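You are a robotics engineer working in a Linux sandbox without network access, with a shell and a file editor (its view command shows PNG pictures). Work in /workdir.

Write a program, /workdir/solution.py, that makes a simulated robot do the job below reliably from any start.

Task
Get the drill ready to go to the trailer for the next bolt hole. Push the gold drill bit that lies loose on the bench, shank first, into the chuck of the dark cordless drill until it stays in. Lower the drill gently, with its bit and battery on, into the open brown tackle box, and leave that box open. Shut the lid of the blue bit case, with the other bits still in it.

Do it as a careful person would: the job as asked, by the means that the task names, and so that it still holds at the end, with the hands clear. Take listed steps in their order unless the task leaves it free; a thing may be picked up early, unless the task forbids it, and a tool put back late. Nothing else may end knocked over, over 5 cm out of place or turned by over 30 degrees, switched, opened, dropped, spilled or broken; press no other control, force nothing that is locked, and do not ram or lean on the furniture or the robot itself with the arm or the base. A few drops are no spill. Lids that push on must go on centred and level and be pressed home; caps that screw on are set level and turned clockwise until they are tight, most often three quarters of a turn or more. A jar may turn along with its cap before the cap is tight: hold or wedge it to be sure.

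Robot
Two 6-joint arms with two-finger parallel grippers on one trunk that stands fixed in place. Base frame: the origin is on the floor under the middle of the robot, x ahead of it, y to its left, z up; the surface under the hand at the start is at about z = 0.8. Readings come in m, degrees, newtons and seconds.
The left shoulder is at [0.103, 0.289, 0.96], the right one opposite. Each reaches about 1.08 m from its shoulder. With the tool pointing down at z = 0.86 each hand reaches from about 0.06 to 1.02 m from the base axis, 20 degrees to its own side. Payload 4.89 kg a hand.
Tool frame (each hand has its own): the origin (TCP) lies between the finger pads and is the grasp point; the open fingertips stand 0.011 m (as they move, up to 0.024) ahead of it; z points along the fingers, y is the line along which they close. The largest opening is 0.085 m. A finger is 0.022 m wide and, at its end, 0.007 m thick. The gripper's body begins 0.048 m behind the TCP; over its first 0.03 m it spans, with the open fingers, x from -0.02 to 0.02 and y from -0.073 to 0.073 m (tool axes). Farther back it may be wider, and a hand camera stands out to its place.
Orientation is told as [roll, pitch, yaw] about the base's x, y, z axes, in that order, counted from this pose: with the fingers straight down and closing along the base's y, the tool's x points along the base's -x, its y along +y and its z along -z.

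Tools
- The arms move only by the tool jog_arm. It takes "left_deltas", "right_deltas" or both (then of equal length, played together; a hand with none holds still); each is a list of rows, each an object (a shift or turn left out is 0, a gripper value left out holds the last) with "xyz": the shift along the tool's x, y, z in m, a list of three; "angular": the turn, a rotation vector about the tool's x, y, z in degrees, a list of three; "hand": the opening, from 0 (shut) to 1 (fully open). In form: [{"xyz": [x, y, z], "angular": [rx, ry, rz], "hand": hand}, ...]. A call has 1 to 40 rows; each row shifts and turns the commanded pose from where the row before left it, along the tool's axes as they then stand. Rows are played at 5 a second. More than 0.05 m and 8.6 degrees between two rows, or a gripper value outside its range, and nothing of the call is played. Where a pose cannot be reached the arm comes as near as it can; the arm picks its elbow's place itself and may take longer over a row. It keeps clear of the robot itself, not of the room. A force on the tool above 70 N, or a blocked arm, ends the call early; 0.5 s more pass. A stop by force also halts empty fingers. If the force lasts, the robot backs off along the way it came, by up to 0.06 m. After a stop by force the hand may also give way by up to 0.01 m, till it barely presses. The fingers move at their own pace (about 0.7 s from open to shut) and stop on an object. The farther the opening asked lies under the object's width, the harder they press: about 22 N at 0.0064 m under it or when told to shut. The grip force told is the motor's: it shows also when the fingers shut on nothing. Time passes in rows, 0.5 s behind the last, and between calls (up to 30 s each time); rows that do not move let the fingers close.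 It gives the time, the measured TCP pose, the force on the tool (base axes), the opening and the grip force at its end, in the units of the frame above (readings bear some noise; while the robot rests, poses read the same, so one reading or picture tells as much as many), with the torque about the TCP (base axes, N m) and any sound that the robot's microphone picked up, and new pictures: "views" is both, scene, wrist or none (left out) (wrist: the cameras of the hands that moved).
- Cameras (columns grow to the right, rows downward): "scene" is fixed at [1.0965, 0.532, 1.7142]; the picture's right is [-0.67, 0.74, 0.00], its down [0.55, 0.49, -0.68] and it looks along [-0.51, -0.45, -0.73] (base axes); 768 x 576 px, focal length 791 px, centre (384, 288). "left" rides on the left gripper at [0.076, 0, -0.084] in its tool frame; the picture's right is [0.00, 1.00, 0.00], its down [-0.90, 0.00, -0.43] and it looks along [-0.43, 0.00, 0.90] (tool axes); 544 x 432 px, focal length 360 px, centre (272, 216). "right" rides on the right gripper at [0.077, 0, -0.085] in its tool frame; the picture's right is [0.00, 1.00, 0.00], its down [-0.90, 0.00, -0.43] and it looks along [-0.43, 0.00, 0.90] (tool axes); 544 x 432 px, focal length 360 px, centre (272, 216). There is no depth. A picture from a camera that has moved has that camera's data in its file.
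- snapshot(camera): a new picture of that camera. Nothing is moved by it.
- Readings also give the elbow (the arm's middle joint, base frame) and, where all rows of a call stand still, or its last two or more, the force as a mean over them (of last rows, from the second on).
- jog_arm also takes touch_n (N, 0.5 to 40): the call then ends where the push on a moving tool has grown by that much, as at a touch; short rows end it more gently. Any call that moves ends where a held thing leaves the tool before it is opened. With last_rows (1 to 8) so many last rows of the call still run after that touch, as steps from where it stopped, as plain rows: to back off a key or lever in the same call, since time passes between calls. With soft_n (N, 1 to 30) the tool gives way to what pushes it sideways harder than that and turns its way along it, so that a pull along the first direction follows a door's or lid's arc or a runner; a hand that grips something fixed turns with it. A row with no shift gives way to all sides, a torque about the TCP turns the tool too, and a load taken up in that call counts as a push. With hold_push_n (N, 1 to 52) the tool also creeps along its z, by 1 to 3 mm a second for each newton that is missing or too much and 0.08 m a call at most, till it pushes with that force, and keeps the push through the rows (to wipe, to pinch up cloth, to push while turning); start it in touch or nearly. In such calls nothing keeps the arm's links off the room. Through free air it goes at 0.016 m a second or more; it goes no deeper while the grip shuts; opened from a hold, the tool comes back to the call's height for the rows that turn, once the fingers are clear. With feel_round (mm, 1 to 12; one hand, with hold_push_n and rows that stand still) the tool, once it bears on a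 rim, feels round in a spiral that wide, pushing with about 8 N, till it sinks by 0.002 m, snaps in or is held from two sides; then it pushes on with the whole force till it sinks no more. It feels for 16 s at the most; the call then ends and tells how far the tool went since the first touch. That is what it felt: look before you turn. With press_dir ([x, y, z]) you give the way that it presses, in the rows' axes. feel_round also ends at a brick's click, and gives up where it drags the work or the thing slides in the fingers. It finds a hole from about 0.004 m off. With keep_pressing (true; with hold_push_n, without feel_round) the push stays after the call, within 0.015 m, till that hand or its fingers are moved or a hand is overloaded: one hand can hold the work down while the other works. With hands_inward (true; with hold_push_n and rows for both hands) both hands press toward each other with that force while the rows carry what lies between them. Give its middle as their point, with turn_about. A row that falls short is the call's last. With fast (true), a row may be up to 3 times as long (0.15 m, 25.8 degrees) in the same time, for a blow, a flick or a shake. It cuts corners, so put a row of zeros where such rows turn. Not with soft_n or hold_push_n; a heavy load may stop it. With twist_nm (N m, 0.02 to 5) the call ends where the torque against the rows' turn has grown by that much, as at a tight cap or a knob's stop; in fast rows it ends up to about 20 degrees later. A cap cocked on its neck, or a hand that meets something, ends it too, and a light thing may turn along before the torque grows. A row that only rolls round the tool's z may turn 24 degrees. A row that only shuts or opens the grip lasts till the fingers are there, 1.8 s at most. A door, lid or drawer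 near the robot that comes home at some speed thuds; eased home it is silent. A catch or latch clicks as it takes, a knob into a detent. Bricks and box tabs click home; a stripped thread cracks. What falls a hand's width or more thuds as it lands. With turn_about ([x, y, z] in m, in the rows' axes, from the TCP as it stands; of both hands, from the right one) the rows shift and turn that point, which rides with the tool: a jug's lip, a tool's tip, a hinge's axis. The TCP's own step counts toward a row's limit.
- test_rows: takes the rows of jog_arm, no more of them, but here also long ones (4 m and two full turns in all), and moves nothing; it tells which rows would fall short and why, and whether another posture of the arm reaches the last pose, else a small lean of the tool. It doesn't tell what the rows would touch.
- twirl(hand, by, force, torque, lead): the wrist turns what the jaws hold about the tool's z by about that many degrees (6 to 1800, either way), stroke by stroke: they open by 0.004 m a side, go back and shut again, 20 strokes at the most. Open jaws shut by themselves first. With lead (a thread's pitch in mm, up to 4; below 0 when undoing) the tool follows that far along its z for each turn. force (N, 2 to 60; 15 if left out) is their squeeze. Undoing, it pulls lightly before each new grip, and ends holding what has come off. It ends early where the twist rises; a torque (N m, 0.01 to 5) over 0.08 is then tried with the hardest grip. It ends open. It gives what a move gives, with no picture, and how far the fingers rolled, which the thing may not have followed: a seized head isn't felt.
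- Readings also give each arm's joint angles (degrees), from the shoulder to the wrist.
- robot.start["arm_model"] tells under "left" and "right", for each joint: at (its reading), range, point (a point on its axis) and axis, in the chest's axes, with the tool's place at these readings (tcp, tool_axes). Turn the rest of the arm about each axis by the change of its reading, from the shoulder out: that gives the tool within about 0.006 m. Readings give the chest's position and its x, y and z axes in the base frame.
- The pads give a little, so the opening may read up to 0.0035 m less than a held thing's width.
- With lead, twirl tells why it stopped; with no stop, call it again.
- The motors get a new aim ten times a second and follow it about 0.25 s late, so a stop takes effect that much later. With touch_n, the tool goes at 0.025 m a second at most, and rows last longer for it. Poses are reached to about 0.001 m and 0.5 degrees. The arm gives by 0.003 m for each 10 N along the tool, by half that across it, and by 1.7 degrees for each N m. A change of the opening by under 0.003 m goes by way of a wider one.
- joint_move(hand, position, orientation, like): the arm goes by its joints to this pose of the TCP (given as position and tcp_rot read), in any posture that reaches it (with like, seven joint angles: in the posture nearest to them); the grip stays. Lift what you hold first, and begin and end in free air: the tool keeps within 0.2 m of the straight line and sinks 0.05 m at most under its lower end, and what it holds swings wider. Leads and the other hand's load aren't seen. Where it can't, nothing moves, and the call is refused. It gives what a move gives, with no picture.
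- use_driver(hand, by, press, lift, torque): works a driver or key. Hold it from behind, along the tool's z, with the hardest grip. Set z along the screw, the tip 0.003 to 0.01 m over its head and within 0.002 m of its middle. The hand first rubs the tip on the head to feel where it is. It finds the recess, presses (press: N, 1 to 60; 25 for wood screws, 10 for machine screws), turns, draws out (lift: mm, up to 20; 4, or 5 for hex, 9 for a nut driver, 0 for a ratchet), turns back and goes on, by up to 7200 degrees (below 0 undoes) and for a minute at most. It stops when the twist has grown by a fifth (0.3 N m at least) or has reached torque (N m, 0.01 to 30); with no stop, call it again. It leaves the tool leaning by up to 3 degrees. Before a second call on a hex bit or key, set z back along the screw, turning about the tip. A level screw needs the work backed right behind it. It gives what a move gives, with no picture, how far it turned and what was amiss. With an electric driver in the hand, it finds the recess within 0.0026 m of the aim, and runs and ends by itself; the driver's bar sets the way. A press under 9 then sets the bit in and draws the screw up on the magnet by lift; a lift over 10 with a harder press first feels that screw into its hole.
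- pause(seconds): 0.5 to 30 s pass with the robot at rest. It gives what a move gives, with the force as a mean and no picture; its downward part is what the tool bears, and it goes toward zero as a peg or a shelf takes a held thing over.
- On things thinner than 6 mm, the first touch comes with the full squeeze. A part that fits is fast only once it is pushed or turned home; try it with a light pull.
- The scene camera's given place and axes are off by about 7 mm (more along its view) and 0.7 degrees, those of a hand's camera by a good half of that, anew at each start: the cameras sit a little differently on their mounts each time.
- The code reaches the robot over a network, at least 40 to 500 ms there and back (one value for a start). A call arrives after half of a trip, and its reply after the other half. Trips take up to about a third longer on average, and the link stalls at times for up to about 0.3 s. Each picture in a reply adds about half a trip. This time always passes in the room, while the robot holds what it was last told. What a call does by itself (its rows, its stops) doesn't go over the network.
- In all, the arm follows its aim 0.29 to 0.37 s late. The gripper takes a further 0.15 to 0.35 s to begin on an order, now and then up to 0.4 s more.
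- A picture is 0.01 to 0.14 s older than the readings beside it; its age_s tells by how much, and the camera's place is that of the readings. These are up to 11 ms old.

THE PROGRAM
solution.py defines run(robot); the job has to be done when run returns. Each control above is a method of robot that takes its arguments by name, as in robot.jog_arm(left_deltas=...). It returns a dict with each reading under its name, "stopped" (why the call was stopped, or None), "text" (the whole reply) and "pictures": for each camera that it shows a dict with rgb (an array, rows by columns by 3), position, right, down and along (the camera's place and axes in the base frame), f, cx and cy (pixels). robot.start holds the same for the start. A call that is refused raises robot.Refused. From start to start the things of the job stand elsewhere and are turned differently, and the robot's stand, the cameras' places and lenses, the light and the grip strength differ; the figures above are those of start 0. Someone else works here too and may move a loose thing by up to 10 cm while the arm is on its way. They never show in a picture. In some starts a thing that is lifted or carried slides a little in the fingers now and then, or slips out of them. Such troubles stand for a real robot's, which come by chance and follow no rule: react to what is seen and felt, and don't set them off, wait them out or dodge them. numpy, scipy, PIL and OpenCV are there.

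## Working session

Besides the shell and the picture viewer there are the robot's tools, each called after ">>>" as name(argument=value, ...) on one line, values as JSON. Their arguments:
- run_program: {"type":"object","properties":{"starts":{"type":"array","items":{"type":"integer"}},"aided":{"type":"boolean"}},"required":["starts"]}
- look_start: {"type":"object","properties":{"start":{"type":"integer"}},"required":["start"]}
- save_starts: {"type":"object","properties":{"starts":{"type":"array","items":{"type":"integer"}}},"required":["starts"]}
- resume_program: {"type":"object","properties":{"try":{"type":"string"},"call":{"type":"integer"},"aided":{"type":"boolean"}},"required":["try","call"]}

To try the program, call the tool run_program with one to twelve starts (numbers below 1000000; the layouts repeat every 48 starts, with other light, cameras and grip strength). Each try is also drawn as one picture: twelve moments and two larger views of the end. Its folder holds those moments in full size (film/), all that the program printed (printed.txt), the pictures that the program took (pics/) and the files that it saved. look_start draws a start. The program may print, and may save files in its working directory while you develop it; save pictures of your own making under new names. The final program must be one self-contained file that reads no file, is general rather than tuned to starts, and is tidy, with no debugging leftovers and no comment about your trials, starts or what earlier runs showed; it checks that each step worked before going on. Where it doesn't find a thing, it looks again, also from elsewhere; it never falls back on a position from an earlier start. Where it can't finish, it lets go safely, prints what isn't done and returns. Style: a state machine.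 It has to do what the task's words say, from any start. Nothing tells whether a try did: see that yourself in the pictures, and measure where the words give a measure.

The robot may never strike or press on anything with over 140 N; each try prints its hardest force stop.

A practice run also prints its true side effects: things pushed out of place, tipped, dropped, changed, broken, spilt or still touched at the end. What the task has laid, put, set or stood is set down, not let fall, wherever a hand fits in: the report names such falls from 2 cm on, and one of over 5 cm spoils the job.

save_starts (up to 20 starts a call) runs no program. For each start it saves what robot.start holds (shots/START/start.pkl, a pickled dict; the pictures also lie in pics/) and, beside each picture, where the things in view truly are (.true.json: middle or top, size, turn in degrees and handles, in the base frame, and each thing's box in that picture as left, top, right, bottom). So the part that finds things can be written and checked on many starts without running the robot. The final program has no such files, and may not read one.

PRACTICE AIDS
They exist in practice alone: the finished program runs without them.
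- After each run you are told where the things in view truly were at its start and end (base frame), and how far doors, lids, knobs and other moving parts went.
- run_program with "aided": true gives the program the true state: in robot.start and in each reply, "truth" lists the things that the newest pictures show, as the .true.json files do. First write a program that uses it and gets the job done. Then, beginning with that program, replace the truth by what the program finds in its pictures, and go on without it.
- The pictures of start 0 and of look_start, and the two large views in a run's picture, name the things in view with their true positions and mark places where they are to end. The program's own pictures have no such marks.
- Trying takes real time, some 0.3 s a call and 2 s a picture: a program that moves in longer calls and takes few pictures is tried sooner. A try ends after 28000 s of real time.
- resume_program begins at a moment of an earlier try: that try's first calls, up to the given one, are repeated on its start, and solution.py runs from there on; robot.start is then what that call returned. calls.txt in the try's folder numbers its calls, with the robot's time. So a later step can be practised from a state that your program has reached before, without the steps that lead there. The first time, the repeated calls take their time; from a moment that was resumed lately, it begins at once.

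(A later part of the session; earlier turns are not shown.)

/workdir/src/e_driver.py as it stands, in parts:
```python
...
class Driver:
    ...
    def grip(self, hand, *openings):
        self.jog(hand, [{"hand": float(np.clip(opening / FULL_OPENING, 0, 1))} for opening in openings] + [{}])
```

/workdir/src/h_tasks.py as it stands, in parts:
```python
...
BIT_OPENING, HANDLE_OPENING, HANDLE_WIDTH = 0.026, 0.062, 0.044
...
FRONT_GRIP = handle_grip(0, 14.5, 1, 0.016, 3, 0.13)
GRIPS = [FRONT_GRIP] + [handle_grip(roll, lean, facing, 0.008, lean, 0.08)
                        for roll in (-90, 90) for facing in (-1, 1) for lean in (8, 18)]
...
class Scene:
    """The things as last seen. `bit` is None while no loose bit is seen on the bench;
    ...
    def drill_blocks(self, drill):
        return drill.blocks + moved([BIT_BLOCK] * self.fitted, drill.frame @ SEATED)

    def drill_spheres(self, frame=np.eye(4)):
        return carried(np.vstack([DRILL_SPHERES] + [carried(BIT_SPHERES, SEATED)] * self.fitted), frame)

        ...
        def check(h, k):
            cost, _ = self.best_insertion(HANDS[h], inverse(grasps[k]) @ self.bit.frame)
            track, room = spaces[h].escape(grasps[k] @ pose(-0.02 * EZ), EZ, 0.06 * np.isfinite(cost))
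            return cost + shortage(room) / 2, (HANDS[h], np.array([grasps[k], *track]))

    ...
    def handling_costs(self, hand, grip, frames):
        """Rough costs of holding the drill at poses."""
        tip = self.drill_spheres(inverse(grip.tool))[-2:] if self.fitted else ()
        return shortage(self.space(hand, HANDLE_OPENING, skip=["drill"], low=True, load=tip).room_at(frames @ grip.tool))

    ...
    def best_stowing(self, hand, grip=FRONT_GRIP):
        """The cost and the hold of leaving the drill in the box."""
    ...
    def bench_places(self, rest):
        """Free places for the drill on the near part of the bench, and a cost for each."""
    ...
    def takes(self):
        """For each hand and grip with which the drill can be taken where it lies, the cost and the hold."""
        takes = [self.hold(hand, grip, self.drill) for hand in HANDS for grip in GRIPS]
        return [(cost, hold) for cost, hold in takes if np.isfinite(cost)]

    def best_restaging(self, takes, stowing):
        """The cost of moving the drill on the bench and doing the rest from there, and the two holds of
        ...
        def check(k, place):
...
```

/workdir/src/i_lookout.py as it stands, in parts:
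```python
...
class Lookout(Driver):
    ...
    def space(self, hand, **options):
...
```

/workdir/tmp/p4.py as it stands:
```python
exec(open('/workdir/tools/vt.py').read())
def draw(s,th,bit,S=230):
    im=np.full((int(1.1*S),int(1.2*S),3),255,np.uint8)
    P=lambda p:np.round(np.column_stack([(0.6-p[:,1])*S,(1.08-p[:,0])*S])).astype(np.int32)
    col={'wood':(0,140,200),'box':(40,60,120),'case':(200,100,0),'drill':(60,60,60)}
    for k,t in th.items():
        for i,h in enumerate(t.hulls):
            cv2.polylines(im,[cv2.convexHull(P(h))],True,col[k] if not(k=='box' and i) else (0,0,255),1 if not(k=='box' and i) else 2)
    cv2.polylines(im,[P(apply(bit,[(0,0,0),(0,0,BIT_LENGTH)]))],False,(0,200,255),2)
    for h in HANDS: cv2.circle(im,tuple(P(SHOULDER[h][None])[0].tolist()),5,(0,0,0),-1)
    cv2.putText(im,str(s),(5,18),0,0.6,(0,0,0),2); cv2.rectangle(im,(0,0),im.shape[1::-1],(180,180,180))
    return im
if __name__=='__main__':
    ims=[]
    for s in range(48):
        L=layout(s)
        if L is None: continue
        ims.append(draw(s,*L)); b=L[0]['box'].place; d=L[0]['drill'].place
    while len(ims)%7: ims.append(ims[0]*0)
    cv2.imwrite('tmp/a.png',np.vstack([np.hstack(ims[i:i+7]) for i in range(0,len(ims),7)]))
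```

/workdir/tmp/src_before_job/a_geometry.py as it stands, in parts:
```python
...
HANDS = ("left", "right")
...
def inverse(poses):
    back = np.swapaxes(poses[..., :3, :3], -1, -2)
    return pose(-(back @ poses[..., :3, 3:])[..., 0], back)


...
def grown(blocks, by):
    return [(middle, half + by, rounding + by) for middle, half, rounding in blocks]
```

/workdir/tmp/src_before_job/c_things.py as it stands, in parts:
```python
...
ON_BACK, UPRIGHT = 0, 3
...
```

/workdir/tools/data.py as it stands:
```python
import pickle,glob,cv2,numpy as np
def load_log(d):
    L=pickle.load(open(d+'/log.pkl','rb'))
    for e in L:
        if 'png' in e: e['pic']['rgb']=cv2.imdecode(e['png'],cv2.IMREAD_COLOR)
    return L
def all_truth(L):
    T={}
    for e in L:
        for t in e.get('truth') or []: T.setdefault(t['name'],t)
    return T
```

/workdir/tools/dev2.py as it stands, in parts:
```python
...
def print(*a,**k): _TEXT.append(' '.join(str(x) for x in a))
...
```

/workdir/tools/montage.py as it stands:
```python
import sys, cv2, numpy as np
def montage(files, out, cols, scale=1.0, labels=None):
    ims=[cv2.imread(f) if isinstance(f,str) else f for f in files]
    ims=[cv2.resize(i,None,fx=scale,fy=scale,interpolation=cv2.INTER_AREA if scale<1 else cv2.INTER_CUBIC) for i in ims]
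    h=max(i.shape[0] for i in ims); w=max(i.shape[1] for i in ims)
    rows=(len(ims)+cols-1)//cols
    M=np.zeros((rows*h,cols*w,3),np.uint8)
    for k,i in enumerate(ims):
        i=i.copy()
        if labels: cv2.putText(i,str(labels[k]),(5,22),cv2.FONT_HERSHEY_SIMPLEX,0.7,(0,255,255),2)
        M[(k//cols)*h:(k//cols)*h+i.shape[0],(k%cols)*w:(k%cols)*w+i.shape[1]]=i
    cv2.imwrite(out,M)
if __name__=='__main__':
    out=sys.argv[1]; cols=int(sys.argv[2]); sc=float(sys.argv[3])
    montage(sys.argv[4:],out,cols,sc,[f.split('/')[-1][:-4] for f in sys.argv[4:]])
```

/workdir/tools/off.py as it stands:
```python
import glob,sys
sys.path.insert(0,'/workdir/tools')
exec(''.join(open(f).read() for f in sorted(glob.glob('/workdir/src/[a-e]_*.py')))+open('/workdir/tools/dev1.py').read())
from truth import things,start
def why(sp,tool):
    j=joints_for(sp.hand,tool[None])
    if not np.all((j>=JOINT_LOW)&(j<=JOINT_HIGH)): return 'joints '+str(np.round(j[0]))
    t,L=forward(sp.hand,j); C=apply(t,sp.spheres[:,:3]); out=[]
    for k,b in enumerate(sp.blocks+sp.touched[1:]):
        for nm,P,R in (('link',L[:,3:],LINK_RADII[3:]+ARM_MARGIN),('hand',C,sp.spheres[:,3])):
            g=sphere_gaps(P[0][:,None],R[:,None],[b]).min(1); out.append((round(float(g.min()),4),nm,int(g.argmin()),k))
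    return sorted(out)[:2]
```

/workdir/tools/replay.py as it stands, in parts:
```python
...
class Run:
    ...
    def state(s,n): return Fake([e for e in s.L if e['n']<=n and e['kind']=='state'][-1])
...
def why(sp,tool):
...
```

```bash
cd /workdir && cat tools/mk.sh tools/mkx.sh tools/dev2.py tools/replay.py tools/brief.py; ls runs tmp
```

```text
#!/bin/bash
# "mk.sh dev" builds the program with the logging harness, "mk.sh" the plain one
cd /workdir
python - "$1" <<'PY'
import glob,sys,re,ast
src='\n\n'.join(open(f).read().rstrip('\n')+'\n' for f in sorted(glob.glob('src/[a-z]_*.py')))
if sys.argv[1]=='dev':
    job=src[src.index('class Job('):]
    names=[n for n in re.findall(r'    def (\w+)\(self\):',job) if re.search(r'self\.%s\b(?!\()'%n,job)]
    src+='\nSTATES=%r\n'%names+open('tools/dev2.py').read()
ast.parse(src); open('solution.py','w').write(src)
PY
#!/bin/bash
# builds an experiment: all sources + helpers + the given file (which defines run)
cd /workdir
{ cat src/[a-z]_*.py; sed -n '/^np.set_printoptions/,/^class Tap/p' tools/dev2.py | grep -v '^class Tap'; echo "def truth(r): return {t['name']:t for t in r['truth']}"; cat "$1"; } > solution.py
python -c "import ast;ast.parse(open('solution.py').read())"


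# ---------------- development harness (not part of the final file) ----------------
import pickle, time, traceback, builtins
_TEXT=[]
def print(*a,**k): _TEXT.append(' '.join(str(x) for x in a))
np.set_printoptions(precision=2,suppress=True,linewidth=200)
def show(F): return '%s %s'%(np.round(F[:3,3]*1000,1),np.round(Rotation.from_matrix(F[:3,:3]).as_rotvec(degrees=True),1))
def drill_truth(T):
    c=T['drill chuck']; a=unit(c['axis']); m=np.array(c['pivot']); b=np.array(T['drill battery']['centre'])
    y=m-b; y=unit(y-a*(y@a)); return pose(m,np.column_stack([np.cross(y,a),y,a]))
class Tap:
    def __init__(s,robot): s.r=robot; s.n=0; s.T={}; s.last=None; s.Refused=robot.Refused; s.start=robot.start; s.job=None
    def __getattr__(s,k):
        f=getattr(s.r,k)
        def g(**kw):
            r=f(**kw); s.n+=1; s.last=r
            if r.get('stopped'): print('   [%d] stop:'%s.n,r['stopped'][:110])
            for l in r['text'].split('\n'):
                if l.startswith('heard'): print('   [%d]'%s.n,l)
            for t in r.get('truth') or []:
                o=s.T.get(t['name']); key='centre' if 'centre' in t else 'top'
                if o and t['name'] in('large drill bit','black cordless drill','blue bit case','tackle box','brown tackle box') and key in o and (s.job.load is None or t['name'] not in ('large drill bit','black cordless drill')):
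                    d=np.subtract(t[key],o[key])
                    if np.abs(d).max()>0.0025: print('   [%d] TRUE MOVE'%s.n,t['name'],d*1000,o.get('yaw'),t.get('yaw'))
                s.T[t['name']]=t
            return r
        return g
LOG=[]
def _errors(job):
    T=job.robot.T; S=job.scene; out=[]
    if S is None: return ''
    B=T.get('tackle box')
    if B: out.append('box %s %.1f'%((np.array(S.box.place[:2])-B['top'][:2])*1000,(S.box.place[2]-B['yaw']+180)%360-180))
    L=T.get('blue bit case lid')
    if L: out.append('case %s lid %.1f/%.1f'%((np.array(S.case.place[:2])-L['pivot'][:2])*1000,S.case.place[3],L['now']))
    if 'drill chuck' in T and 'drill battery' in T: out.append('drill%d %s'%(S.drill.rest,show(inverse(drill_truth(T))@(job.load_frame() if job.holds('drill') else S.drill.frame))))
    b=T.get('large drill bit')
    if b and (S.bit is not None or job.holds('bit')): out.append('bit %s'%((apply(job.load_frame() if job.holds('bit') else S.bit.frame,0.058*EZ)-b['centre'])*1000))
    out.append('sup '+' '.join('%.2f'%t.support for t in (S.wood,S.box,S.case,S.drill,S.bit) if t is not None))
    return ' | '.join(out)
def _wrap(name):
    f=getattr(Job,name)
    def g(s,*a,**k):
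        print('[%d] t=%.0f %s'%(s.robot.n,s.reading['time_s'],name),flush=True); t=time.process_time()
        LOG.append(dict(kind='state',name=name,n=s.robot.n,state=pickle.dumps(_state(s))))
        r=f(s,*a,**k); print('     ',_errors(s),'cpu %.0f'%(time.process_time()-t)); return r
    setattr(Job,name,g)
def _plain(o):
    if isinstance(o,(Thing,Scene,Load,Hold,Grip)): return (type(o).__name__,{k:_plain(v) for k,v in o.__dict__.items()})
    return o
def _state(s):
    d={k:_plain(v) for k,v in s.__dict__.items() if k not in('robot','reading','cameras','calibration')}
    d['cams']={h:(c.mount,c.cast) for h,c in s.cameras.items()}; d['tools']={h:s.tool(h) for h in HANDS}; d['openings']={h:s.opening(h) for h in HANDS}; return d
for _n in STATES: _wrap(_n)
_look=Job.look
def _logged(s,hand):
    v=_look(s,hand); r=s.robot.last; p=r['pictures'][hand]
    LOG.append(dict(kind='view',n=s.robot.n,camera=hand,pic={k:x for k,x in p.items() if k!='rgb'},png=cv2.imencode('.png',v.rgb)[1],tools={h:s.tool(h) for h in HANDS},truth=r.get('truth'),opening={h:s.opening(h) for h in HANDS},state=pickle.dumps(_state(s))))
    return v
Job.look=_logged
_air=refined_in_air
def refined_in_air(frame,hulls,pivot,views,kind,*a,**k):
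    r=_air(frame,hulls,pivot,views,kind,*a,**k); print('      air',kind,len(views),show(inverse(frame)@r[0]),'sup %.2f'%r[1]); return r
def run(robot):
    tap=Tap(robot); job=tap.job=Job(tap)
    for t in robot.start.get('truth') or []: tap.T[t['name']]=t
    try: job.run()
    except Exception: print(traceback.format_exc()[-1500:])
    print('calls',tap.n,'setbacks',job.setbacks,'t %.0f'%job.reading['time_s'])
    pickle.dump(LOG,open('log.pkl','wb')); open('log.txt','w').write('\n'.join(_TEXT)+'\n')
    builtins.print(' / '.join(l.strip()[:90] for l in _TEXT if l.startswith(('Setback','The job','Not done','calls','Traceback')))[-450:])
import glob,sys,pickle
sys.path.insert(0,'/workdir/tools')
exec('\n'.join(open(f).read() for f in sorted(glob.glob('/workdir/src/[a-z]_*.py'))))
from montage import montage
np.set_printoptions(precision=2,suppress=True,linewidth=200)
def show(F): return '%s %s'%(np.round(F[:3,3]*1000,1),np.round(Rotation.from_matrix(F[:3,:3]).as_rotvec(degrees=True),1))
def drill_truth(T):
    c=T['drill chuck']; a=unit(c['axis']); m=np.array(c['pivot']); b=np.array(T['drill battery']['centre'])
    y=m-b; y=unit(y-a*(y@a)); return pose(m,np.column_stack([np.cross(y,a),y,a]))
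def rich(o):
    if isinstance(o,tuple) and len(o)==2 and isinstance(o[0],str) and isinstance(o[1],dict): return globals()[o[0]](**{k:rich(v) for k,v in o[1].items() if k in globals()[o[0]].__dataclass_fields__})
    return o
class Fake(Job):
    def __init__(s,e):
        d=pickle.loads(e['state']); s.__dict__.update({k:rich(v) for k,v in d.items()}); s.cameras={h:Camera() for h in HANDS}
        for h in HANDS: s.cameras[h].mount,s.cameras[h].cast=d['cams'][h]
    def tool(s,h): return s.tools[h]
    def opening(s,h): return s.openings[h]
class Run:
    def __init__(s,d): s.L=pickle.load(open('/workdir/runs/'+d+'/log.pkl','rb'))
    def job(s,n): return Fake([e for e in s.L if e['n']<=n][-1])
    def state(s,n): return Fake([e for e in s.L if e['n']<=n and e['kind']=='state'][-1])
    def views(s,a,b,cams=None):
        V=[]
        for e in s.L:
            if e['kind']=='view' and a<=e['n']<=b:
                j=Fake(e); h=e['camera']; o=other_hand(h)
                v=View((cams or j.cameras)[h],dict(e['pic'],rgb=cv2.imdecode(e['png'],1)),j.opening(h),arm_hulls(o,j.tool(o),j.opening(o))); v.n=e['n']; v.hand=h; v.job=j; v.T={t['name']:t for t in e['truth'] or []}; V.append(v)
        return V
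    def truth(s,n):
        T={}
        for e in s.L:
            if e['kind']=='view' and e['n']<=n: T.update({t['name']:t for t in e['truth'] or []})
        return T
def overlay(v,hulls,S=1,centre=None,size=300,more=(),gain=1.3):
    im=cv2.resize(v.rgb[:,:,::-1],None,fx=S,fy=S,interpolation=cv2.INTER_CUBIC); im=np.clip(im*gain,0,255).astype(np.uint8)
    for H,col in ((hulls,(0,255,0)),(more,(255,0,255))):
      for h in H:
        uv=v.project(h)
        if abs(uv).max()<5000: cv2.polylines(im,[cv2.convexHull(np.round(((uv+0.5)*S-0.5)*8).astype(np.int32))],True,col,1,cv2.LINE_AA,3)
    if centre is not None:
        c=v.project(centre)*S; im=cv2.getRectSubPix(im,(size,size),(float(c[0]),float(c[1])))
    return im
def why(sp,tool):
    j=joints_for(sp.hand,tool[None])
    if not np.all((j>=JOINT_LOW)&(j<=JOINT_HIGH)): return 'joints '+str(np.round(j[0]))
    t,L=forward(sp.hand,j); C=apply(t,sp.spheres[:,:3]); out=[]
    for k,b in enumerate(sp.blocks+sp.touched[1:]):
        for nm,P,R in (('link',L[:,3:],LINK_RADII[3:]+ARM_MARGIN),('hand',C,sp.spheres[:,3])):
            g=sphere_gaps(P[0][:,None],R[:,None],[b]).min(1); out.append((round(float(g.min()),4),nm,int(g.argmin()),k))
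    return sorted(out)[:2]
import sys,re
# condensed log: states on one line, details only round trouble
def brief(d,limit=70):
    L=open(d+'/log.txt').read().split('\n'); out=[]; line=''
    for i,l in enumerate(L):
        m=re.match(r'\[(\d+)\] t=\d+ (\w+)',l)
        if m: line+=' %s@%s'%(m[2],m[1]); continue
        if 'stop:' in l and 'changed by as much' in l: line+='!'; continue
        if 'heard' in l: line+='<%s>'%l.split('heard: ')[1]; continue
        if l.startswith('      box') or l.startswith('      case') or l.startswith('       cpu') or l.startswith('      drill') or l.startswith('      sup') or l.startswith('      air') or l.startswith('      #') or not l.strip(): continue
        out+=[line,'   '+l.strip()[:170]]; line=''
    out=[o for o in out+[line] if o]
    print('==',d); print('\n'.join(out[:limit]))
for d in sys.argv[2:]: brief(d,int(sys.argv[1]))
runs:
002_start1
005_start0
006_start2
007_start28
008_start2
009_start2
010_start2
011_start2
012_start21
013_start21
014_start21
015_start49
015_start52
015_start53
015_start54
015_start55
015_start56
015_start57
015_start58
015_start59
015_start73
015_start76
015_start78
016_start21
017_start21
018_start2
019_start0
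019_start1
019_start25
019_start28
019_start3
019_start4
019_start5
019_start6
020_start2

tmp:
a.png
b.png
b1.py
c1.py
c2.py
c3.py
c4.py
c5.py
c6.py
c7.py
c8.py
c9.py
e1.py
e2.py
f1.py
f2.py
f3.py
lab.pkl
layouts.pkl
m.png
m0.png
m1.png
m12.png
m24.png
m36.png
o1.py
p1.py
p10.py
p11.py
p2.py
p3.py
p4.py
p5.py
p6.py
p7.py
p8.py
p9.py
r1.py
r2.py
r3.py
s1.py
s2.py
src_before_job
```

```bash
cd /workdir && cat tmp/e2.py tmp/r3.py tmp/p11.py; cat runs/020_start2/printed.txt | head -60; ls runs/020_start2 runs/019_start25
```

```text
def run(robot):
    x=Driver(robot); h='right'
    T=truth(robot.snapshot(camera='left')); D=drill_truth(T); a=D[:3,2]; T0=x.tool(h)
    print('bit',apply(inverse(D),np.array(T['large drill bit']['centre']))*1000)
    for d,ang in ((0,0),(1.5,0),(1.5,180),(1.5,90),(1.5,270),(2.5,0),(2.5,180),(2.5,90),(2.5,270),(3.5,0),(3.5,90)):
        off=D[:3,:3]@np.array([np.cos(np.radians(ang)),np.sin(np.radians(ang)),0])*d/1000
        S=pose(off)@T0; x.glide(h,[S]); x.settle(h,S,0.0003); s0=x.tool(h)
        st=x.follow(h,[pose(-0.016*a)@s0],step=0.002,touch_n=3)
        print(d,ang,'from',(s0[:3,3]-T0[:3,3])@D[:3,:3]*1000,'to',(x.tool(h)[:3,3]-T0[:3,3])@D[:3,:3]*1000,'STOP' if st else '',np.array(x.reading[h+'_ft_force'])@D[:3,:3])
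        x.follow(h,[s0],step=0.004)
    print(show(inverse(D)@drill_truth(truth(robot.snapshot(camera='left')))))
    for ang in (0,90,200):
        off=D[:3,:3]@np.array([np.cos(np.radians(ang)),np.sin(np.radians(ang)),0])*0.0035
        S=pose(off)@T0; x.glide(h,[S]); x.settle(h,S,0.0003); s0=x.tool(h)
        st=x.follow(h,[pose(-0.016*a)@s0],step=0.002,touch_n=3)
        x.jog(h,[{}]*5,hold_push_n=6,feel_round=5,press_dir=(-a@x.tool(h)[:3,:3]).tolist())
        print('feel',ang,(x.tool(h)[:3,3]-T0[:3,3])@D[:3,:3]*1000,x.reading['stopped'],[l for l in x.reading['text'].split('\n') if 'fe' in l.split(':')[0] or 'heard' in l or ':' not in l])
        print(show(inverse(D)@drill_truth(truth(robot.snapshot(camera='left')))))
        if 'snap' in x.reading['text']: break
        x.follow(h,[pose(0.03*a)@x.tool(h)],step=0.004)
exec(open('/workdir/tools/replay.py').read())
for d,ns in (('019_start3',(200,300,380,426)),('019_start4',(200,300,370)),('019_start5',(271,355))):
    R=Run(d)
    for n in ns: j=R.job(n); print(d,n,[ '%.1e'%np.abs(j.drift[h][:3,:3]@j.drift[h][:3,:3].T-np.eye(3)).max() for h in HANDS],[show(j.drift[h]) for h in HANDS])
for d in ('019_start25','019_start28'):
    R=Run(d); j=R.state(32); S=j.scene; print(d,S.drill,S.bit,S.box)
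    f=replace(S,fitted=True); st={h:f.best_stowing(h) for h in HANDS}; print([st[h][0] for h in HANDS]); tk=S.takes(); print([(round(float(c),1),t.hand) for c,t in tk]); print(S.best_restaging(tk,st)[0])
V=R.views(0,32); montage([cv2.resize(overlay(v,[]),None,fx=0.9,fy=0.9) for v in V],'tmp/a.png',3)
exec(open('/workdir/tools/vt.py').read())
exec(open('/workdir/tmp/p4.py').read().split('\n',1)[1].split("if __name__")[0])
import time
ims=[]
for s in ([int(a) for a in sys.argv[1:]] or range(48)):
    L=layout(s)
    if L is None: continue
    th,bit=L; S=Scene(bit=bit,**th); t=time.time(); out=[]; im=draw(s,th,bit)
    for k in range(7):
        m=S.best_move()
        if m:
            take,leave=m; inside=S.in_box(leave.drill.frame)
            p=S.space(take.hand,HANDLE_WIDTH,skip=['drill'],load=S.drill_load(take.grip)).path(take.loaded[-1],leave.loaded[-1])
            p0=S.space(take.hand,HANDLE_OPENING).path(PARKED[take.hand],take.empty[-1])
            S=replace(S,drill=leave.drill); p1=S.space(take.hand,HANDLE_OPENING).path(leave.empty[-1],PARKED[take.hand])
            out.append('%s:%s%s'%(take.hand[0],'BOX' if inside else 'rest%d'%leave.drill.rest,[None if q is None else len(q) for q in (p0,p,p1)]))
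            P=lambda p:np.round(np.column_stack([(0.6-p[:,1])*230,(1.08-p[:,0])*230])).astype(np.int32)
            for h in leave.drill.hulls: cv2.polylines(im,[cv2.convexHull(P(h))],True,(0,170,0) if leave.drill.rest==0 else (200,0,200),1)
            if inside: break
        elif not S.fitted and S.drill.rest==0:
            c,r=S.best_bit_grasp()
            if r is None: out.append('NO BIT'); break
            h,tr=r; held=inverse(tr[0])@S.bit; c2,tool=S.best_insertion(h,held)
            p=S.space(h,0.009,load=bit_spheres(held)).path(tr[-1],pose(0.045*S.drill.frame[:3,2])@tool)
            out.append('%s:bit %.1f %s'%(h[0],c,None if p is None else len(p))); S=replace(S,bit=None,fitted=True)
        else: out.append('STUCK'); break
    tr,c=lid_tracks(S.case); lid=[(c+shortage(S.space(h,0,skip=['case'],touched=S.case.blocks[:1]).room_at(tr).min(1))).min() for h in HANDS]
    print(s,*out,'lid',np.round(lid,1),'%.0fs'%(time.time()-t),flush=True); ims.append(im)
while len(ims)%7: ims.append(ims[0]*0)
cv2.imwrite('tmp/a.png',np.vstack([np.hstack(ims[i:i+7]) for i in range(0,len(ims),7)]))
bit [-0.71  1.05 62.  ]
0 0 from [ 0.07 -0.07  0.02] to [  0.78  -1.73 -16.64]  [0.28 0.2  0.14]
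1.5 0 from [ 0.78 -0.13 -0.17] to [ 1.06 -0.46 -7.24] STOP [-1.13 -1.6  -0.3 ]
1.5 180 from [-2.19  0.52  0.03] to [-2.27  0.58 -5.27] STOP [ 1.28 -0.79 -0.15]
1.5 90 from [ 0.28  1.03 -0.04] to [  0.14  -0.66 -10.24] STOP [ 0.29 -1.32 -1.24]
1.5 270 from [-0.98 -1.37  0.36] to [ -1.34  -1.68 -16.02]  [ 1.2   0.38 -0.87]
2.5 0 from [2.83 0.01 0.  ] to [ 1.7  -1.36 -7.04] STOP [-1.91  0.53 -0.82]
2.5 180 from [-2.48  0.63 -0.96] to [-3.82  0.66 -4.57] STOP [0.85 0.33 0.95]
2.5 90 from [0.27 2.87 0.08] to [ 0.13  3.31 -4.73] STOP [-0.42 -0.41  0.56]
2.5 270 from [-0.06 -3.   -0.24] to [  1.35  -2.19 -10.56] STOP [-0.29  1.   -0.56]
3.5 0 from [ 2.97 -0.09  0.56] to [ 1.63 -1.06 -6.4 ] STOP [-1.2  -0.21  0.49]
3.5 90 from [-0.58  3.61 -0.81] to [-0.58  4.68 -4.67] STOP [-0.49 -0.58  0.72]
[0. 0. 0.] [0. 0. 0.]
feel 0 [  1.63  -0.9  -26.01] stopped in row 5 (right hand): it sank and bears again, or is held from two sides; the commanded pose is now the measured one []
[0. 0. 0.] [0. 0. 0.]
feel 90 [  0.99  -0.47 -25.84] stopped in row 5 (right hand): it sank and bears again, or is held from two sides; the commanded pose is now the measured one []
[0. 0. 0.] [-0.  -0.   0.2]
feel 200 [ -1.62  -0.82 -25.72] stopped in row 5 (right hand): it sank and bears again, or is held from two sides; the commanded pose is now the measured one []
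[-1.4 -0.  -0. ] [-0.4 -0.4  0.3]
runs/019_start25:
calls.txt
film
film.png
log.pkl
log.txt
pics
printed.txt
solution.py

runs/020_start2:
calls.txt
film
film.png
pics
printed.txt
solution.py
```

```bash
cd /workdir && cat tmp/r2.py; python tools/brief.py 40 runs/019_start0 runs/019_start4 runs/019_start5; cat runs/019_start4/log.txt | head -120
```

```text
exec(open('/workdir/tools/replay.py').read())
ims=[]
def unwrap(v,F,zr=(-0.085,0.06),half=0.035,res=0.0004):
    ac=unit(np.cross(F[:3,2],F[:3,3]-v.frame[:3,3])); z=np.arange(zr[1],zr[0],-res); u=np.arange(-half,half,res)
    P=F[:3,3]+z[:,None,None]*F[:3,2]+u[None,:,None]*ac
    uv=v.project(P.reshape(-1,3)).reshape(len(z),len(u),2).astype(np.float32)
    im=np.clip(cv2.remap(v.rgb[:,:,::-1].copy(),uv,None,cv2.INTER_CUBIC)*1.3,0,255).astype(np.uint8)
    for r in (-0.02,0,0.02): im[::8,int(round((r+half)/res))]=(0,255,0)
    for r in (0,-0.02,-0.05): im[int(round((zr[1]-r)/res)),::8]=(0,255,0)
    return im
for d in ('019_start0','019_start1','019_start3','019_start4','019_start5','019_start6','018_start2'):
    R=Run(d); st=[e for e in R.L if e['kind']=='state' and e['name']=='insert_bit']
    for e in st[:2] if len(st)>1 else st:
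        V=R.views(e['n'],e['n']+20)[:3]; F=drill_truth(R.truth(e['n']+20))
        for v in V[:2]:
            if v.shows(v.project(F[:3,3]),-20) and len(ims)<30: ims.append(unwrap(v,F))
montage(ims,'tmp/a.png',10)
== runs/019_start0
 get_ready@0 survey@4 decide@32 pick_bit@32
   [53] stop: stopped in row 14 (right hand): the held thing left the tool; the commanded pose is now the measured one
   Setback: stopped in row 14 (right hand): the held thing left the tool; the commanded pose is now the measured one
 recover@53 survey@53 decide@82 pick_bit@84 present_bit@102 insert_bit@113!
   Setback: the bit missed the chuck's mouth
 recover@154 survey@155 decide@169 present_bit@169 insert_bit@176!
   Setback: the bit missed the chuck's mouth
 recover@210 survey@211 decide@225 present_bit@225 insert_bit@232!
   Setback: the bit missed the chuck's mouth
 recover@259 survey@260 decide@275 present_bit@275 insert_bit@282!
   Setback: the bit missed the chuck's mouth
 recover@316 survey@317 decide@331 present_bit@331 insert_bit@337! press_bit@385<snap> survey@397
   Setback: row 2 steps farther than a row can; nothing moved
 recover@408 survey@408
   Setback: no way for the left hand
 recover@408 survey@408
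   Setback: no way for the left hand
 recover@408 survey@408
   Setback: no way for the left hand
 recover@408 survey@408
   Setback: no way for the left hand
 recover@408 survey@408
   Setback: no way for the left hand
 recover@408 survey@408
   Setback: no way for the left hand
 recover@408 survey@408
   Setback: no way for the left hand
 recover@408 survey@408
   Setback: no way for the left hand
   Not done: lower the drill into the box; shut the bit case.
   calls 408 setbacks 14 t 744
== runs/019_start4
 get_ready@0 survey@4 decide@32 take_drill@33 carry_drill@49 set_drill_down@67! survey@77 decide@105 pick_bit@106 present_bit@123 insert_bit@131! press_bit@151<snap> survey@164 decide@195 take_drill@195 carry_drill@212 set_drill_down@228!
   Setback: nothing took the drill's weight
 recover@248 survey@252 decide@265 carry_drill@265 set_drill_down@277! survey@295 decide@325 shut_case@325<thud>!
   Setback: the case's lid is not shut
 recover@370 survey@370 decide@395 shut_case@397
   Setback: the case is no longer where it was
 recover@418 survey@418 decide@447 shut_case@447!
   Setback: the case's lid is not shut
 recover@490 survey@490 decide@516 shut_case@517! decide@562
   The job is done.
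   calls 563 setbacks 4 t 1166
== runs/019_start5
 get_ready@0 survey@4 decide@32 take_drill@32 carry_drill@50 set_drill_down@66! survey@76 decide@103 pick_bit@104 present_bit@120 insert_bit@127! press_bit@147<snap> survey@161 decide@191 take_drill@191 carry_drill@207 set_drill_down@225! survey@242 decide@269 shut_case@271!
   Setback: stopped in row 17 (left hand): the force on the tool changed by as much as was asked; the commanded pose now lies on the row's line, as far along as the tool got
 recover@282 survey@282 decide@310 shut_case@310<thud>!
   Setback: the case's lid is not shut
 recover@355 survey@355 decide@380 shut_case@380
   Setback: the case is no longer where it was
 recover@400 survey@400 decide@427 shut_case@427!
   Setback: the case's lid is not shut
 recover@470 survey@470 decide@495 shut_case@496!
   Setback: stopped in row 15 (left hand): the force on the tool changed by as much as was asked; the commanded pose now lies on the row's line, as far along as the tool got
 recover@507 survey@507 decide@537 shut_case@539!
   Setback: stopped in row 15 (left hand): the force on the tool changed by as much as was asked; the commanded pose now lies on the row's line, as far along as the tool got
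 recover@550 survey@550 decide@583 shut_case@587
   Setback: row 6 steps farther than a row can; nothing moved
 recover@607 survey@607
   Setback: row 10 steps farther than a row can; nothing moved
 recover@611 survey@611
   Setback: row 4 steps farther than a row can; nothing moved
 recover@613 survey@613
   Setback: row 4 steps farther than a row can; nothing moved
 recover@623 survey@623
   Setback: row 4 steps farther than a row can; nothing moved
 recover@623 survey@623
   Setback: row 4 steps farther than a row can; nothing moved
 recover@623 survey@623
   Setback: row 4 steps farther than a row can; nothing moved
 recover@623 survey@623
   Setback: row 4 steps farther than a row can; nothing moved
   Not done: shut the bit case.
   calls 623 setbacks 14 t 1271
[0] t=0 get_ready
       cpu 0
[4] t=7 survey
      box [-3.21 -0.77] 0.2 | case [-4.28 -0.22] lid 112.1/112.0 | drill0 [-2.1  2.5 -0.8] [ 0.5 -0.   0. ] | bit [ 0.01 -1.42 -0.5 ] | sup 0.60 0.79 0.90 0.83 1.00 cpu 32
[32] t=57 decide
      box [-3.21 -0.77] 0.2 | case [-4.28 -0.22] lid 112.1/112.0 | drill0 [-2.1  2.5 -0.8] [ 0.5 -0.   0. ] | bit [ 0.01 -1.42 -0.5 ] | sup 0.60 0.79 0.90 0.83 1.00 cpu 6
[33] t=89 take_drill
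      box [-3.21 -0.77] 0.2 | case [-4.28 -0.22] lid 112.1/112.0 | drill0 [-0.1  2.6 -0. ] [ 0.1  0.3 -0.2] | bit [ 0.01 -1.42 -0.5 ] | sup 0.60 0.79 0.90 0.86 1.00 cpu 2
[49] t=131 carry_drill
      air drill 3 [-1.1 -0.4  0.6] [-0.9 -0.6  0.1] sup 0.65
      box [-3.21 -0.77] 0.2 | case [-4.28 -0.22] lid 112.1/112.0 | drill0 [-0.1  3.6 -0.6] [-0.7 -0.6  0.4] | bit [ 0.01 -1.42 -0.5 ] | sup 0.60 0.79 0.90 0.86 1.00 cpu 2
[67] t=174 set_drill_down
   [69] stop: stopped in row 10 (right hand): the force on the tool changed by as much as was asked; the commanded pose now 
      box [-3.21 -0.77] 0.2 | case [-4.28 -0.22] lid 112.1/112.0 | drill0 [-0.3  3.4 -1.1] [0.4 0.3 0.6] | bit [ 0.01 -1.42 -0.5 ] | sup 0.60 0.79 0.90 0.00 1.00 cpu 0
[77] t=201 survey
      box [-3.04 -0.91] 0.2 | case [-3.78  0.78] lid 112.1/112.0 | drill0 [ 1.7  2.3 -0.8] [0.4 0.2 0.2] | bit [ 0.35 -1.71 -0.5 ] | sup 0.60 0.79 0.94 0.81 1.00 cpu 6
[105] t=253 decide
      box [-3.04 -0.91] 0.2 | case [-3.78  0.78] lid 112.1/112.0 | drill0 [ 1.7  2.3 -0.8] [0.4 0.2 0.2] | bit [ 0.35 -1.71 -0.5 ] | sup 0.60 0.79 0.94 0.81 1.00 cpu 3
[106] t=258 pick_bit
      box [-3.04 -0.91] 0.2 | case [-3.78  0.78] lid 112.1/112.0 | drill0 [ 1.7  2.3 -0.8] [0.4 0.2 0.2] | bit [-2.26  0.27  0.29] | sup 0.60 0.79 0.94 0.81 0.88 cpu 2
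[123] t=294 present_bit
      box [-3.04 -0.91] 0.2 | case [-3.78  0.78] lid 112.1/112.0 | drill0 [ 1.7  2.3 -0.8] [0.4 0.2 0.2] | bit [-0.21 -0.19  1.48] | sup 0.60 0.79 0.94 0.81 0.88 cpu 1
[131] t=311 insert_bit
      air bit 2 [-0.1 -0.6  0.4] [ 0.4 -0.  -1.6] sup 0.95
      air drill 2 [-2.1 -1.5  1.1] [ 0.  0. -0.] sup 0.55
      air bit 2 [ 0.1 -0.2 -3.7] [-0.4 -0.3 -2. ] sup 0.91
      air drill 2 [-2.5 -1.  -0.5] [-0. -0. -0.] sup 0.69
   [151] stop: stopped in row 18 (right hand): the force on the tool changed by as much as was asked; the commanded pose now 
      box [-3.04 -0.91] 0.2 | case [-3.78  0.78] lid 112.1/112.0 | drill0 [ 1.7  2.3 -0.8] [0.4 0.2 0.2] | bit [ 0.1  -0.82 -1.42] | sup 0.60 0.79 0.94 0.81 0.88 cpu 1
[151] t=338 press_bit
   [156] heard: snap
      box [-3.04 -0.91] 0.2 | case [-3.78  0.78] lid 112.1/112.0 | drill0 [ 2.7  1.9 -0.7] [ 0.4  0.2 -0.1] | sup 0.60 0.79 0.94 0.81 cpu 0
[164] t=363 survey
      box [-2.13 -1.07] 0.4 | case [-3.84  0.57] lid 112.1/112.0 | drill0 [ 2.2  2.2 -0.8] [0.4 0.2 0.1] | sup 0.60 0.82 0.96 0.79 cpu 3
[195] t=422 decide
      box [-2.13 -1.07] 0.4 | case [-3.84  0.57] lid 112.1/112.0 | drill0 [ 2.2  2.2 -0.8] [0.4 0.2 0.1] | sup 0.60 0.82 0.96 0.79 cpu 2
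[195] t=422 take_drill
      box [-2.13 -1.07] 0.4 | case [-3.84  0.57] lid 112.1/112.0 | drill0 [ 0.6  4.2 -0.7] [-0.4 -0.2  0.1] | sup 0.60 0.82 0.96 0.87 cpu 1
[212] t=460 carry_drill
      air drill 3 [14.  -2.8 -6.5] [-0.   4.8 -3.4] sup 0.60
      box [-2.13 -1.07] 0.4 | case [-3.84  0.57] lid 112.1/112.0 | drill0 [14.   3.6 -9.4] [-1.6  4.7 -3.1] | sup 0.60 0.82 0.96 0.87 cpu 2
[228] t=492 set_drill_down
   [233] stop: stopped in row 8 (left hand): the force on the tool changed by as much as was asked; the commanded pose now li
Setback: nothing took the drill's weight
[248] t=538 recover
      box [-2.13 -1.07] 0.4 | case [-3.84  0.57] lid 112.1/112.0 | drill0 [14.  -9.8  4.6] [ 5.8  4.7 -3.1] | sup 0.60 0.82 0.96 0.87 cpu 0
[252] t=553 survey
      box [ 0.02 -1.25] 0.1 | case [-2.64  0.61] lid 112.9/112.0 | drill0 [ 14.1 -10.    4.6] [ 5.8  4.7 -3.1] | sup 0.60 0.78 1.00 0.87 cpu 1
[265] t=575 decide
      box [ 0.02 -1.25] 0.1 | case [-2.64  0.61] lid 112.9/112.0 | drill0 [ 14.1 -10.    4.6] [ 5.8  4.7 -3.1] | sup 0.60 0.78 1.00 0.87 cpu 0
[265] t=575 carry_drill
      air drill 3 [-7.6  6.7 -7.5] [-4.2 -2.5  1.4] sup 0.77
      box [ 0.02 -1.25] 0.1 | case [-2.64  0.61] lid 112.9/112.0 | drill0 [ 6.7 -1.3 -1.7] [ 1.5  2.3 -1.8] | sup 0.60 0.78 1.00 0.87 cpu 2
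[277] t=597 set_drill_down
   [282] stop: stopped in row 13 (left hand): the force on the tool changed by as much as was asked; the commanded pose now l
      box [ 0.02 -1.25] 0.1 | case [-2.64  0.61] lid 112.9/112.0 | drill0 [-4.6 11.8 -8.2] [0.1 0.4 1.1] | sup 0.60 0.78 1.00 0.00 cpu 1
[295] t=649 survey
      box [-3.27 -1.24] 0.8 | case [-3.39  0.45] lid 112.2/112.0 | drill0 [-4.6 11.8 -8.2] [0.1 0.4 1.1] | sup 0.60 0.82 0.95 0.00 cpu 3
[325] t=704 decide
      box [-3.27 -1.24] 0.8 | case [-3.39  0.45] lid 112.2/112.0 | drill0 [-4.6 11.8 -8.2] [0.1 0.4 1.1] | sup 0.60 0.82 0.95 0.00 cpu 0
[325] t=704 shut_case
   [337] heard: thud
   [339] stop: stopped in row 10 (left hand): the force on the tool changed by as much as was asked; the commanded pose now l
Setback: the case's lid is not shut
[370] t=805 recover
      box [-2.35 -0.3 ] 0.2 | case [ 2.55 -0.1 ] lid 94.0/-0.0 | drill0 [-4.6 11.8 -8.2] [0.1 0.4 1.1] | sup 0.60 0.83 0.74 0.00 cpu 0
[370] t=805 survey
      box [-2.27 -0.47] 0.2 | case [2.67 0.29] lid 92.9/-0.0 | drill0 [-4.6 11.8 -8.2] [0.1 0.4 1.1] | sup 0.60 0.84 0.74 0.00 cpu 2
[395] t=847 decide
      box [-2.27 -0.47] 0.2 | case [2.67 0.29] lid 92.9/-0.0 | drill0 [-4.6 11.8 -8.2] [0.1 0.4 1.1] | sup 0.60 0.84 0.74 0.00 cpu 0
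[397] t=850 shut_case
Setback: the case is no longer where it was
[418] t=887 recover
      box [-1.74 -1.32] 1.5 | case [ 101.47 -101.47] lid -0.3/-0.0 | drill0 [-4.6 11.8 -8.2] [0.1 0.4 1.1] | sup 0.60 0.84 0.95 0.00 cpu 0
[418] t=887 survey
      box [-1.58 -1.39] 1.2 | case [ 102.73 -103.77] lid 0.3/-0.0 | drill0 [-4.6 11.8 -8.2] [0.1 0.4 1.1] | sup 0.60 0.81 0.96 0.00 cpu 2
[447] t=944 decide
      box [-1.58 -1.39] 1.2 | case [ 102.73 -103.77] lid 0.3/-0.0 | drill0 [-4.6 11.8 -8.2] [0.1 0.4 1.1] | sup 0.60 0.81 0.96 0.00 cpu 0
[447] t=944 shut_case
   [459] stop: stopped in row 5 (left hand): the force on the tool changed by as much as was asked; the commanded pose now li
Setback: the case's lid is not shut
[490] t=1027 recover
      box [-2.7  -0.75] 0.3 | case [ 103.28 -103.63] lid -0.0/-0.0 | drill0 [-4.6 11.8 -8.2] [0.1 0.4 1.1] | sup 0.60 0.83 0.97 0.00 cpu 0
[490] t=1027 survey
      box [-2.37 -0.46] 0.3 | case [ 103.46 -103.34] lid -0.4/-0.0 | drill0 [-4.6 11.8 -8.2] [0.1 0.4 1.1] | sup 0.60 0.81 0.96 0.00 cpu 2
[516] t=1071 decide
      box [-2.37 -0.46] 0.3 | case [ 103.46 -103.34] lid -0.4/-0.0 | drill0 [-4.6 11.8 -8.2] [0.1 0.4 1.1] | sup 0.60 0.81 0.96 0.00 cpu 0
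[517] t=1074 shut_case
   [529] stop: stopped in row 4 (left hand): the force on the tool changed by as much as was asked; the commanded pose now li
      box [-2.79 -0.37] 0.2 | case [ 103.17 -103.67] lid 0.0/-0.0 | drill0 [-4.6 11.8 -8.2] [0.1 0.4 1.1] | sup 0.60 0.83 0.97 0.00 cpu 3
[562] t=1162 decide
      box [-2.79 -0.37] 0.2 | case [ 103.17 -103.67] lid 0.0/-0.0 | drill0 [-4.6 11.8 -8.2] [0.1 0.4 1.1] | sup 0.60 0.83 0.97 0.00 cpu 0
The job is done.
calls 563 setbacks 4 t 1166
```

```bash
cd /workdir && cat > tmp/r4.py <<'EOF'
exec(open('/workdir/tools/replay.py').read())
for d in ('019_start25','019_start28'):
    R=Run(d); j=R.state(32); S=j.scene; print(d,S.drill,S.bit,S.box,S.wood)
    f=replace(S,fitted=True); st={h:f.best_stowing(h) for h in HANDS}; tk=S.takes()
    print([(round(float(c),1),t.hand,[k for k,g in enumerate(GRIPS) if g is t.grip]) for c,t in tk])
    drills,crowded=S.bench_places(UPRIGHT); print(len(drills))
    frames=np.array([x.frame for x in drills])
    on=np.array([S.handling_costs(h,FRONT_GRIP,frames) for h in HANDS]); print('onward ok',np.isfinite(on).sum(1))
    us=np.isfinite(on).any(0)
    for c,t in tk:
        hc=S.handling_costs(t.hand,t.grip,frames); print(t.hand,np.isfinite(hc).sum(),(np.isfinite(hc)&us).sum())
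EOF
python tmp/r4.py; diff <(sed -n '/def bench_places/,/def best_move/p' tmp/src_before_job/h_tasks.py) <(sed -n '/def bench_places/,/def best_move/p' src/h_tasks.py); cat tmp/p4.py
```

```text
019_start25 Thing(kind='drill', place=(np.float64(0.7219826175133289), np.float64(-0.09664595390334996), np.float64(130.47500932592706)), rest=1, support=0.8421636189837478) Thing(kind='bit', place=(np.float64(0.4703220736217446), np.float64(-0.04650673314766902), np.float64(134.94225726795017)), rest=0, support=1.0) Thing(kind='box', place=(np.float64(0.8328402633390556), np.float64(-0.238764015570845), np.float64(271.1092828281329)), rest=0, support=0.7608865795106245) Thing(kind='wood', place=(np.float64(0.23967666071766838), np.float64(0.08716672966051582), np.float64(44.88761498972205)), rest=0, support=0.6144920677102224)
[(1.0, 'left', [5]), (1.0, 'left', [6]), (1.0, 'left', [7]), (1.0, 'left', [8]), (1.0, 'right', [5]), (1.2, 'right', [6]), (1.2, 'right', [7]), (1.2, 'right', [8])]
641
onward ok [161 135]
left 104 39
left 193 64
left 45 7
left 145 29
right 15 6
right 113 47
right 18 6
right 119 47
019_start28 Thing(kind='drill', place=(np.float64(0.55986846625511), np.float64(0.012265463272907083), np.float64(95.00980265538264)), rest=1, support=0.8507803068097791) Thing(kind='bit', place=(np.float64(0.47190110044930766), np.float64(0.02463808618813797), np.float64(134.85892658219473)), rest=0, support=1.0) Thing(kind='box', place=(np.float64(0.7814596971579068), np.float64(-0.1616764688768623), np.float64(120.73475283737889)), rest=0, support=0.8163992034709073) Thing(kind='wood', place=(np.float64(0.24070110515471263), np.float64(0.15557990780338088), np.float64(45.10759075435183)), rest=0, support=0.583969676672896)
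[(0.6, 'left', [5]), (0.6, 'left', [6]), (0.6, 'left', [7]), (0.6, 'left', [8]), (1.0, 'right', [6]), (1.0, 'right', [8])]
574
onward ok [140  53]
left 101 26
left 171 44
left 34 0
left 115 13
right 64 20
right 73 20
5c5
<         own = np.vstack([DRILL_SPHERES] + [bit_spheres(SEATED)] * self.fitted)
---
>         own = self.drill_spheres()
9c9
<         others += [] if self.bit is None else grown([bit_block(self.bit)], 0.01)
---
>         others += [] if self.bit is None else grown(self.bit.blocks, 0.01)
exec(open('/workdir/tools/vt.py').read())
def draw(s,th,bit,S=230):
    im=np.full((int(1.1*S),int(1.2*S),3),255,np.uint8)
    P=lambda p:np.round(np.column_stack([(0.6-p[:,1])*S,(1.08-p[:,0])*S])).astype(np.int32)
    col={'wood':(0,140,200),'box':(40,60,120),'case':(200,100,0),'drill':(60,60,60)}
    for k,t in th.items():
        for i,h in enumerate(t.hulls):
            cv2.polylines(im,[cv2.convexHull(P(h))],True,col[k] if not(k=='box' and i) else (0,0,255),1 if not(k=='box' and i) else 2)
    cv2.polylines(im,[P(apply(bit,[(0,0,0),(0,0,BIT_LENGTH)]))],False,(0,200,255),2)
    for h in HANDS: cv2.circle(im,tuple(P(SHOULDER[h][None])[0].tolist()),5,(0,0,0),-1)
    cv2.putText(im,str(s),(5,18),0,0.6,(0,0,0),2); cv2.rectangle(im,(0,0),im.shape[1::-1],(180,180,180))
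    return im
if __name__=='__main__':
    ims=[]
    for s in range(48):
        L=layout(s)
        if L is None: continue
        ims.append(draw(s,*L)); b=L[0]['box'].place; d=L[0]['drill'].place
    while len(ims)%7: ims.append(ims[0]*0)
    cv2.imwrite('tmp/a.png',np.vstack([np.hstack(ims[i:i+7]) for i in range(0,len(ims),7)]))
```

```bash
cd /workdir && cat > tmp/r4.py <<'EOF'
exec(open('/workdir/tools/replay.py').read())
for d in ('019_start25','019_start28'):
    R=Run(d); j=R.state(32); S=j.scene
    f=replace(S,fitted=True); st={h:f.best_stowing(h) for h in HANDS}; tk=S.takes()
    oc=cheapest
    def cheapest(costs,check,tries=12):
        def c2(*i):
            r=check(*i); print('   ',i,costs[i],r[0]); return r
        return oc(costs,c2,tries)
    oh=Scene.hold
    def hold(s,hand,grip,drill,frame=None):
        r=oh(s,hand,grip,drill,frame); H=r[1]
        print('      hold',hand,r[0],len(H.empty),len(H.loaded))
        if not np.isfinite(r[0]):
            print('        ',why(s.space(hand,HANDLE_OPENING,skip=['drill'],extra=grown(s.drill_blocks(drill),-0.009),low=True),H.empty[-1]),why(s.space(hand,HANDLE_WIDTH,skip=['drill'],low=True,load=s.drill_spheres(inverse(grip.tool))),H.loaded[-1]))
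        return r
    Scene.hold=hold
    print(S.best_restaging(tk,st)[0]); cheapest=oc; Scene.hold=oh
EOF
python tmp/r4.py | cut -c1-220 | head -50; sed -n '/^def layout/,/^def /p' tools/vt.py
```

```text
      hold left inf 5 7
         joints [-15.  nan  nan  nan  90.   0.] [(0.0583, 'link', 1, 0), (0.0791, 'hand', 18, 19)]
    (np.int64(1), np.int64(412)) 10.46993959903717 inf
      hold left 5.506080114413698 9 7
      hold left inf 1 1
         [(-0.0246, 'link', 23, 9), (-0.0196, 'link', 23, 8)] [(0.0642, 'hand', 46, 19), (0.1032, 'hand', 76, 18)]
    (np.int64(1), np.int64(428)) 10.508163661699674 inf
      hold left inf 7 7
         joints [-14.  nan  nan  nan  88.  -0.] [(0.048, 'hand', 19, 19), (0.0725, 'link', 1, 0)]
    (np.int64(0), np.int64(428)) 10.508163661699674 inf
      hold left inf 9 7
         joints [ -8.  nan  nan  nan 102.   5.] [(0.0583, 'hand', 20, 19), (0.0861, 'link', 1, 0)]
    (np.int64(1), np.int64(413)) 10.927676664859305 inf
      hold left inf 6 7
         joints [ -8.  nan  nan  nan 103.   3.] [(0.0542, 'hand', 20, 19), (0.0551, 'link', 1, 0)]
    (np.int64(0), np.int64(413)) 10.927676664859305 inf
      hold left 0.6400010943412782 9 7
      hold left inf 1 1
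         [(-0.0183, 'link', 23, 9), (-0.0139, 'link', 23, 8)] [(0.0716, 'hand', 46, 0), (0.1364, 'link', 20, 0)]
    (np.int64(0), np.int64(322)) 10.991211932897567 inf
      hold left 0.6400009036064149 9 7
      hold left inf 1 1
         [(-0.0183, 'link', 23, 9), (-0.0139, 'link', 23, 8)] [(0.0716, 'hand', 46, 0), (0.1364, 'link', 20, 0)]
    (np.int64(1), np.int64(322)) 10.991211932897567 inf
      hold right 0.6861964084452463 9 7
      hold left inf 1 1
         [(-0.0183, 'link', 23, 9), (-0.0139, 'link', 23, 8)] [(0.0716, 'hand', 46, 0), (0.1364, 'link', 20, 0)]
    (np.int64(5), np.int64(322)) 11.231663974523544 inf
      hold left 0.8735010981559754 9 7
      hold left inf 1 1
         [(-0.0253, 'link', 23, 9), (-0.0202, 'link', 23, 8)] [(0.0716, 'hand', 46, 0), (0.0718, 'hand', 46, 19)]
    (np.int64(1), np.int64(441)) 11.292397358216366 inf
      hold left 0.7180061131543249 9 7
      hold right inf 1 1
         [(-0.0282, 'link', 23, 9), (-0.0231, 'link', 23, 8)] [(0.0327, 'link', 33, 0), (0.0356, 'link', 32, 19)]
    (np.int64(3), np.int64(231)) 11.336616449708014 inf
      hold left 0.7180061131543249 9 7
      hold right inf 1 1
         [(-0.0282, 'link', 23, 9), (-0.0231, 'link', 23, 8)] [(0.0327, 'link', 33, 0), (0.0356, 'link', 32, 19)]
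    (np.int64(1), np.int64(231)) 11.336616449708014 inf
      hold left 0.9886172580718999 9 7
      hold left inf 1 1
         [(-0.0253, 'link', 23, 9), (-0.0202, 'link', 23, 8)] [(0.0716, 'hand', 46, 0), (0.0718, 'hand', 46, 19)]
    (np.int64(0), np.int64(441)) 11.421445586480221 inf
inf
      hold left 0.7144150902372803 9 7
      hold right inf 1 1
         [(-0.0242, 'link', 23, 9), (-0.0192, 'link', 23, 8)] [(0.0327, 'link', 33, 0), (0.0569, 'hand', 46, 3)]
    (np.int64(3), np.int64(114)) 10.452562837892641 inf
      hold left 0.7144150902372803 9 7
def layout(s):
    T=pickle.load(open('/workdir/tmp/layouts.pkl','rb'))[s]
    if 'tackle box' not in T: return None
    W=true_world(T); th=true_things(W); c=apply(placed(W['bench']),(0.068,-0.255,0.8045)) if 'bit' not in W else W['bit'][0]*(1,1,0)+0.8045*EZ
    d=unit((-1,1,0)); return th,aimed(c-0.058*d,d,EZ)
```

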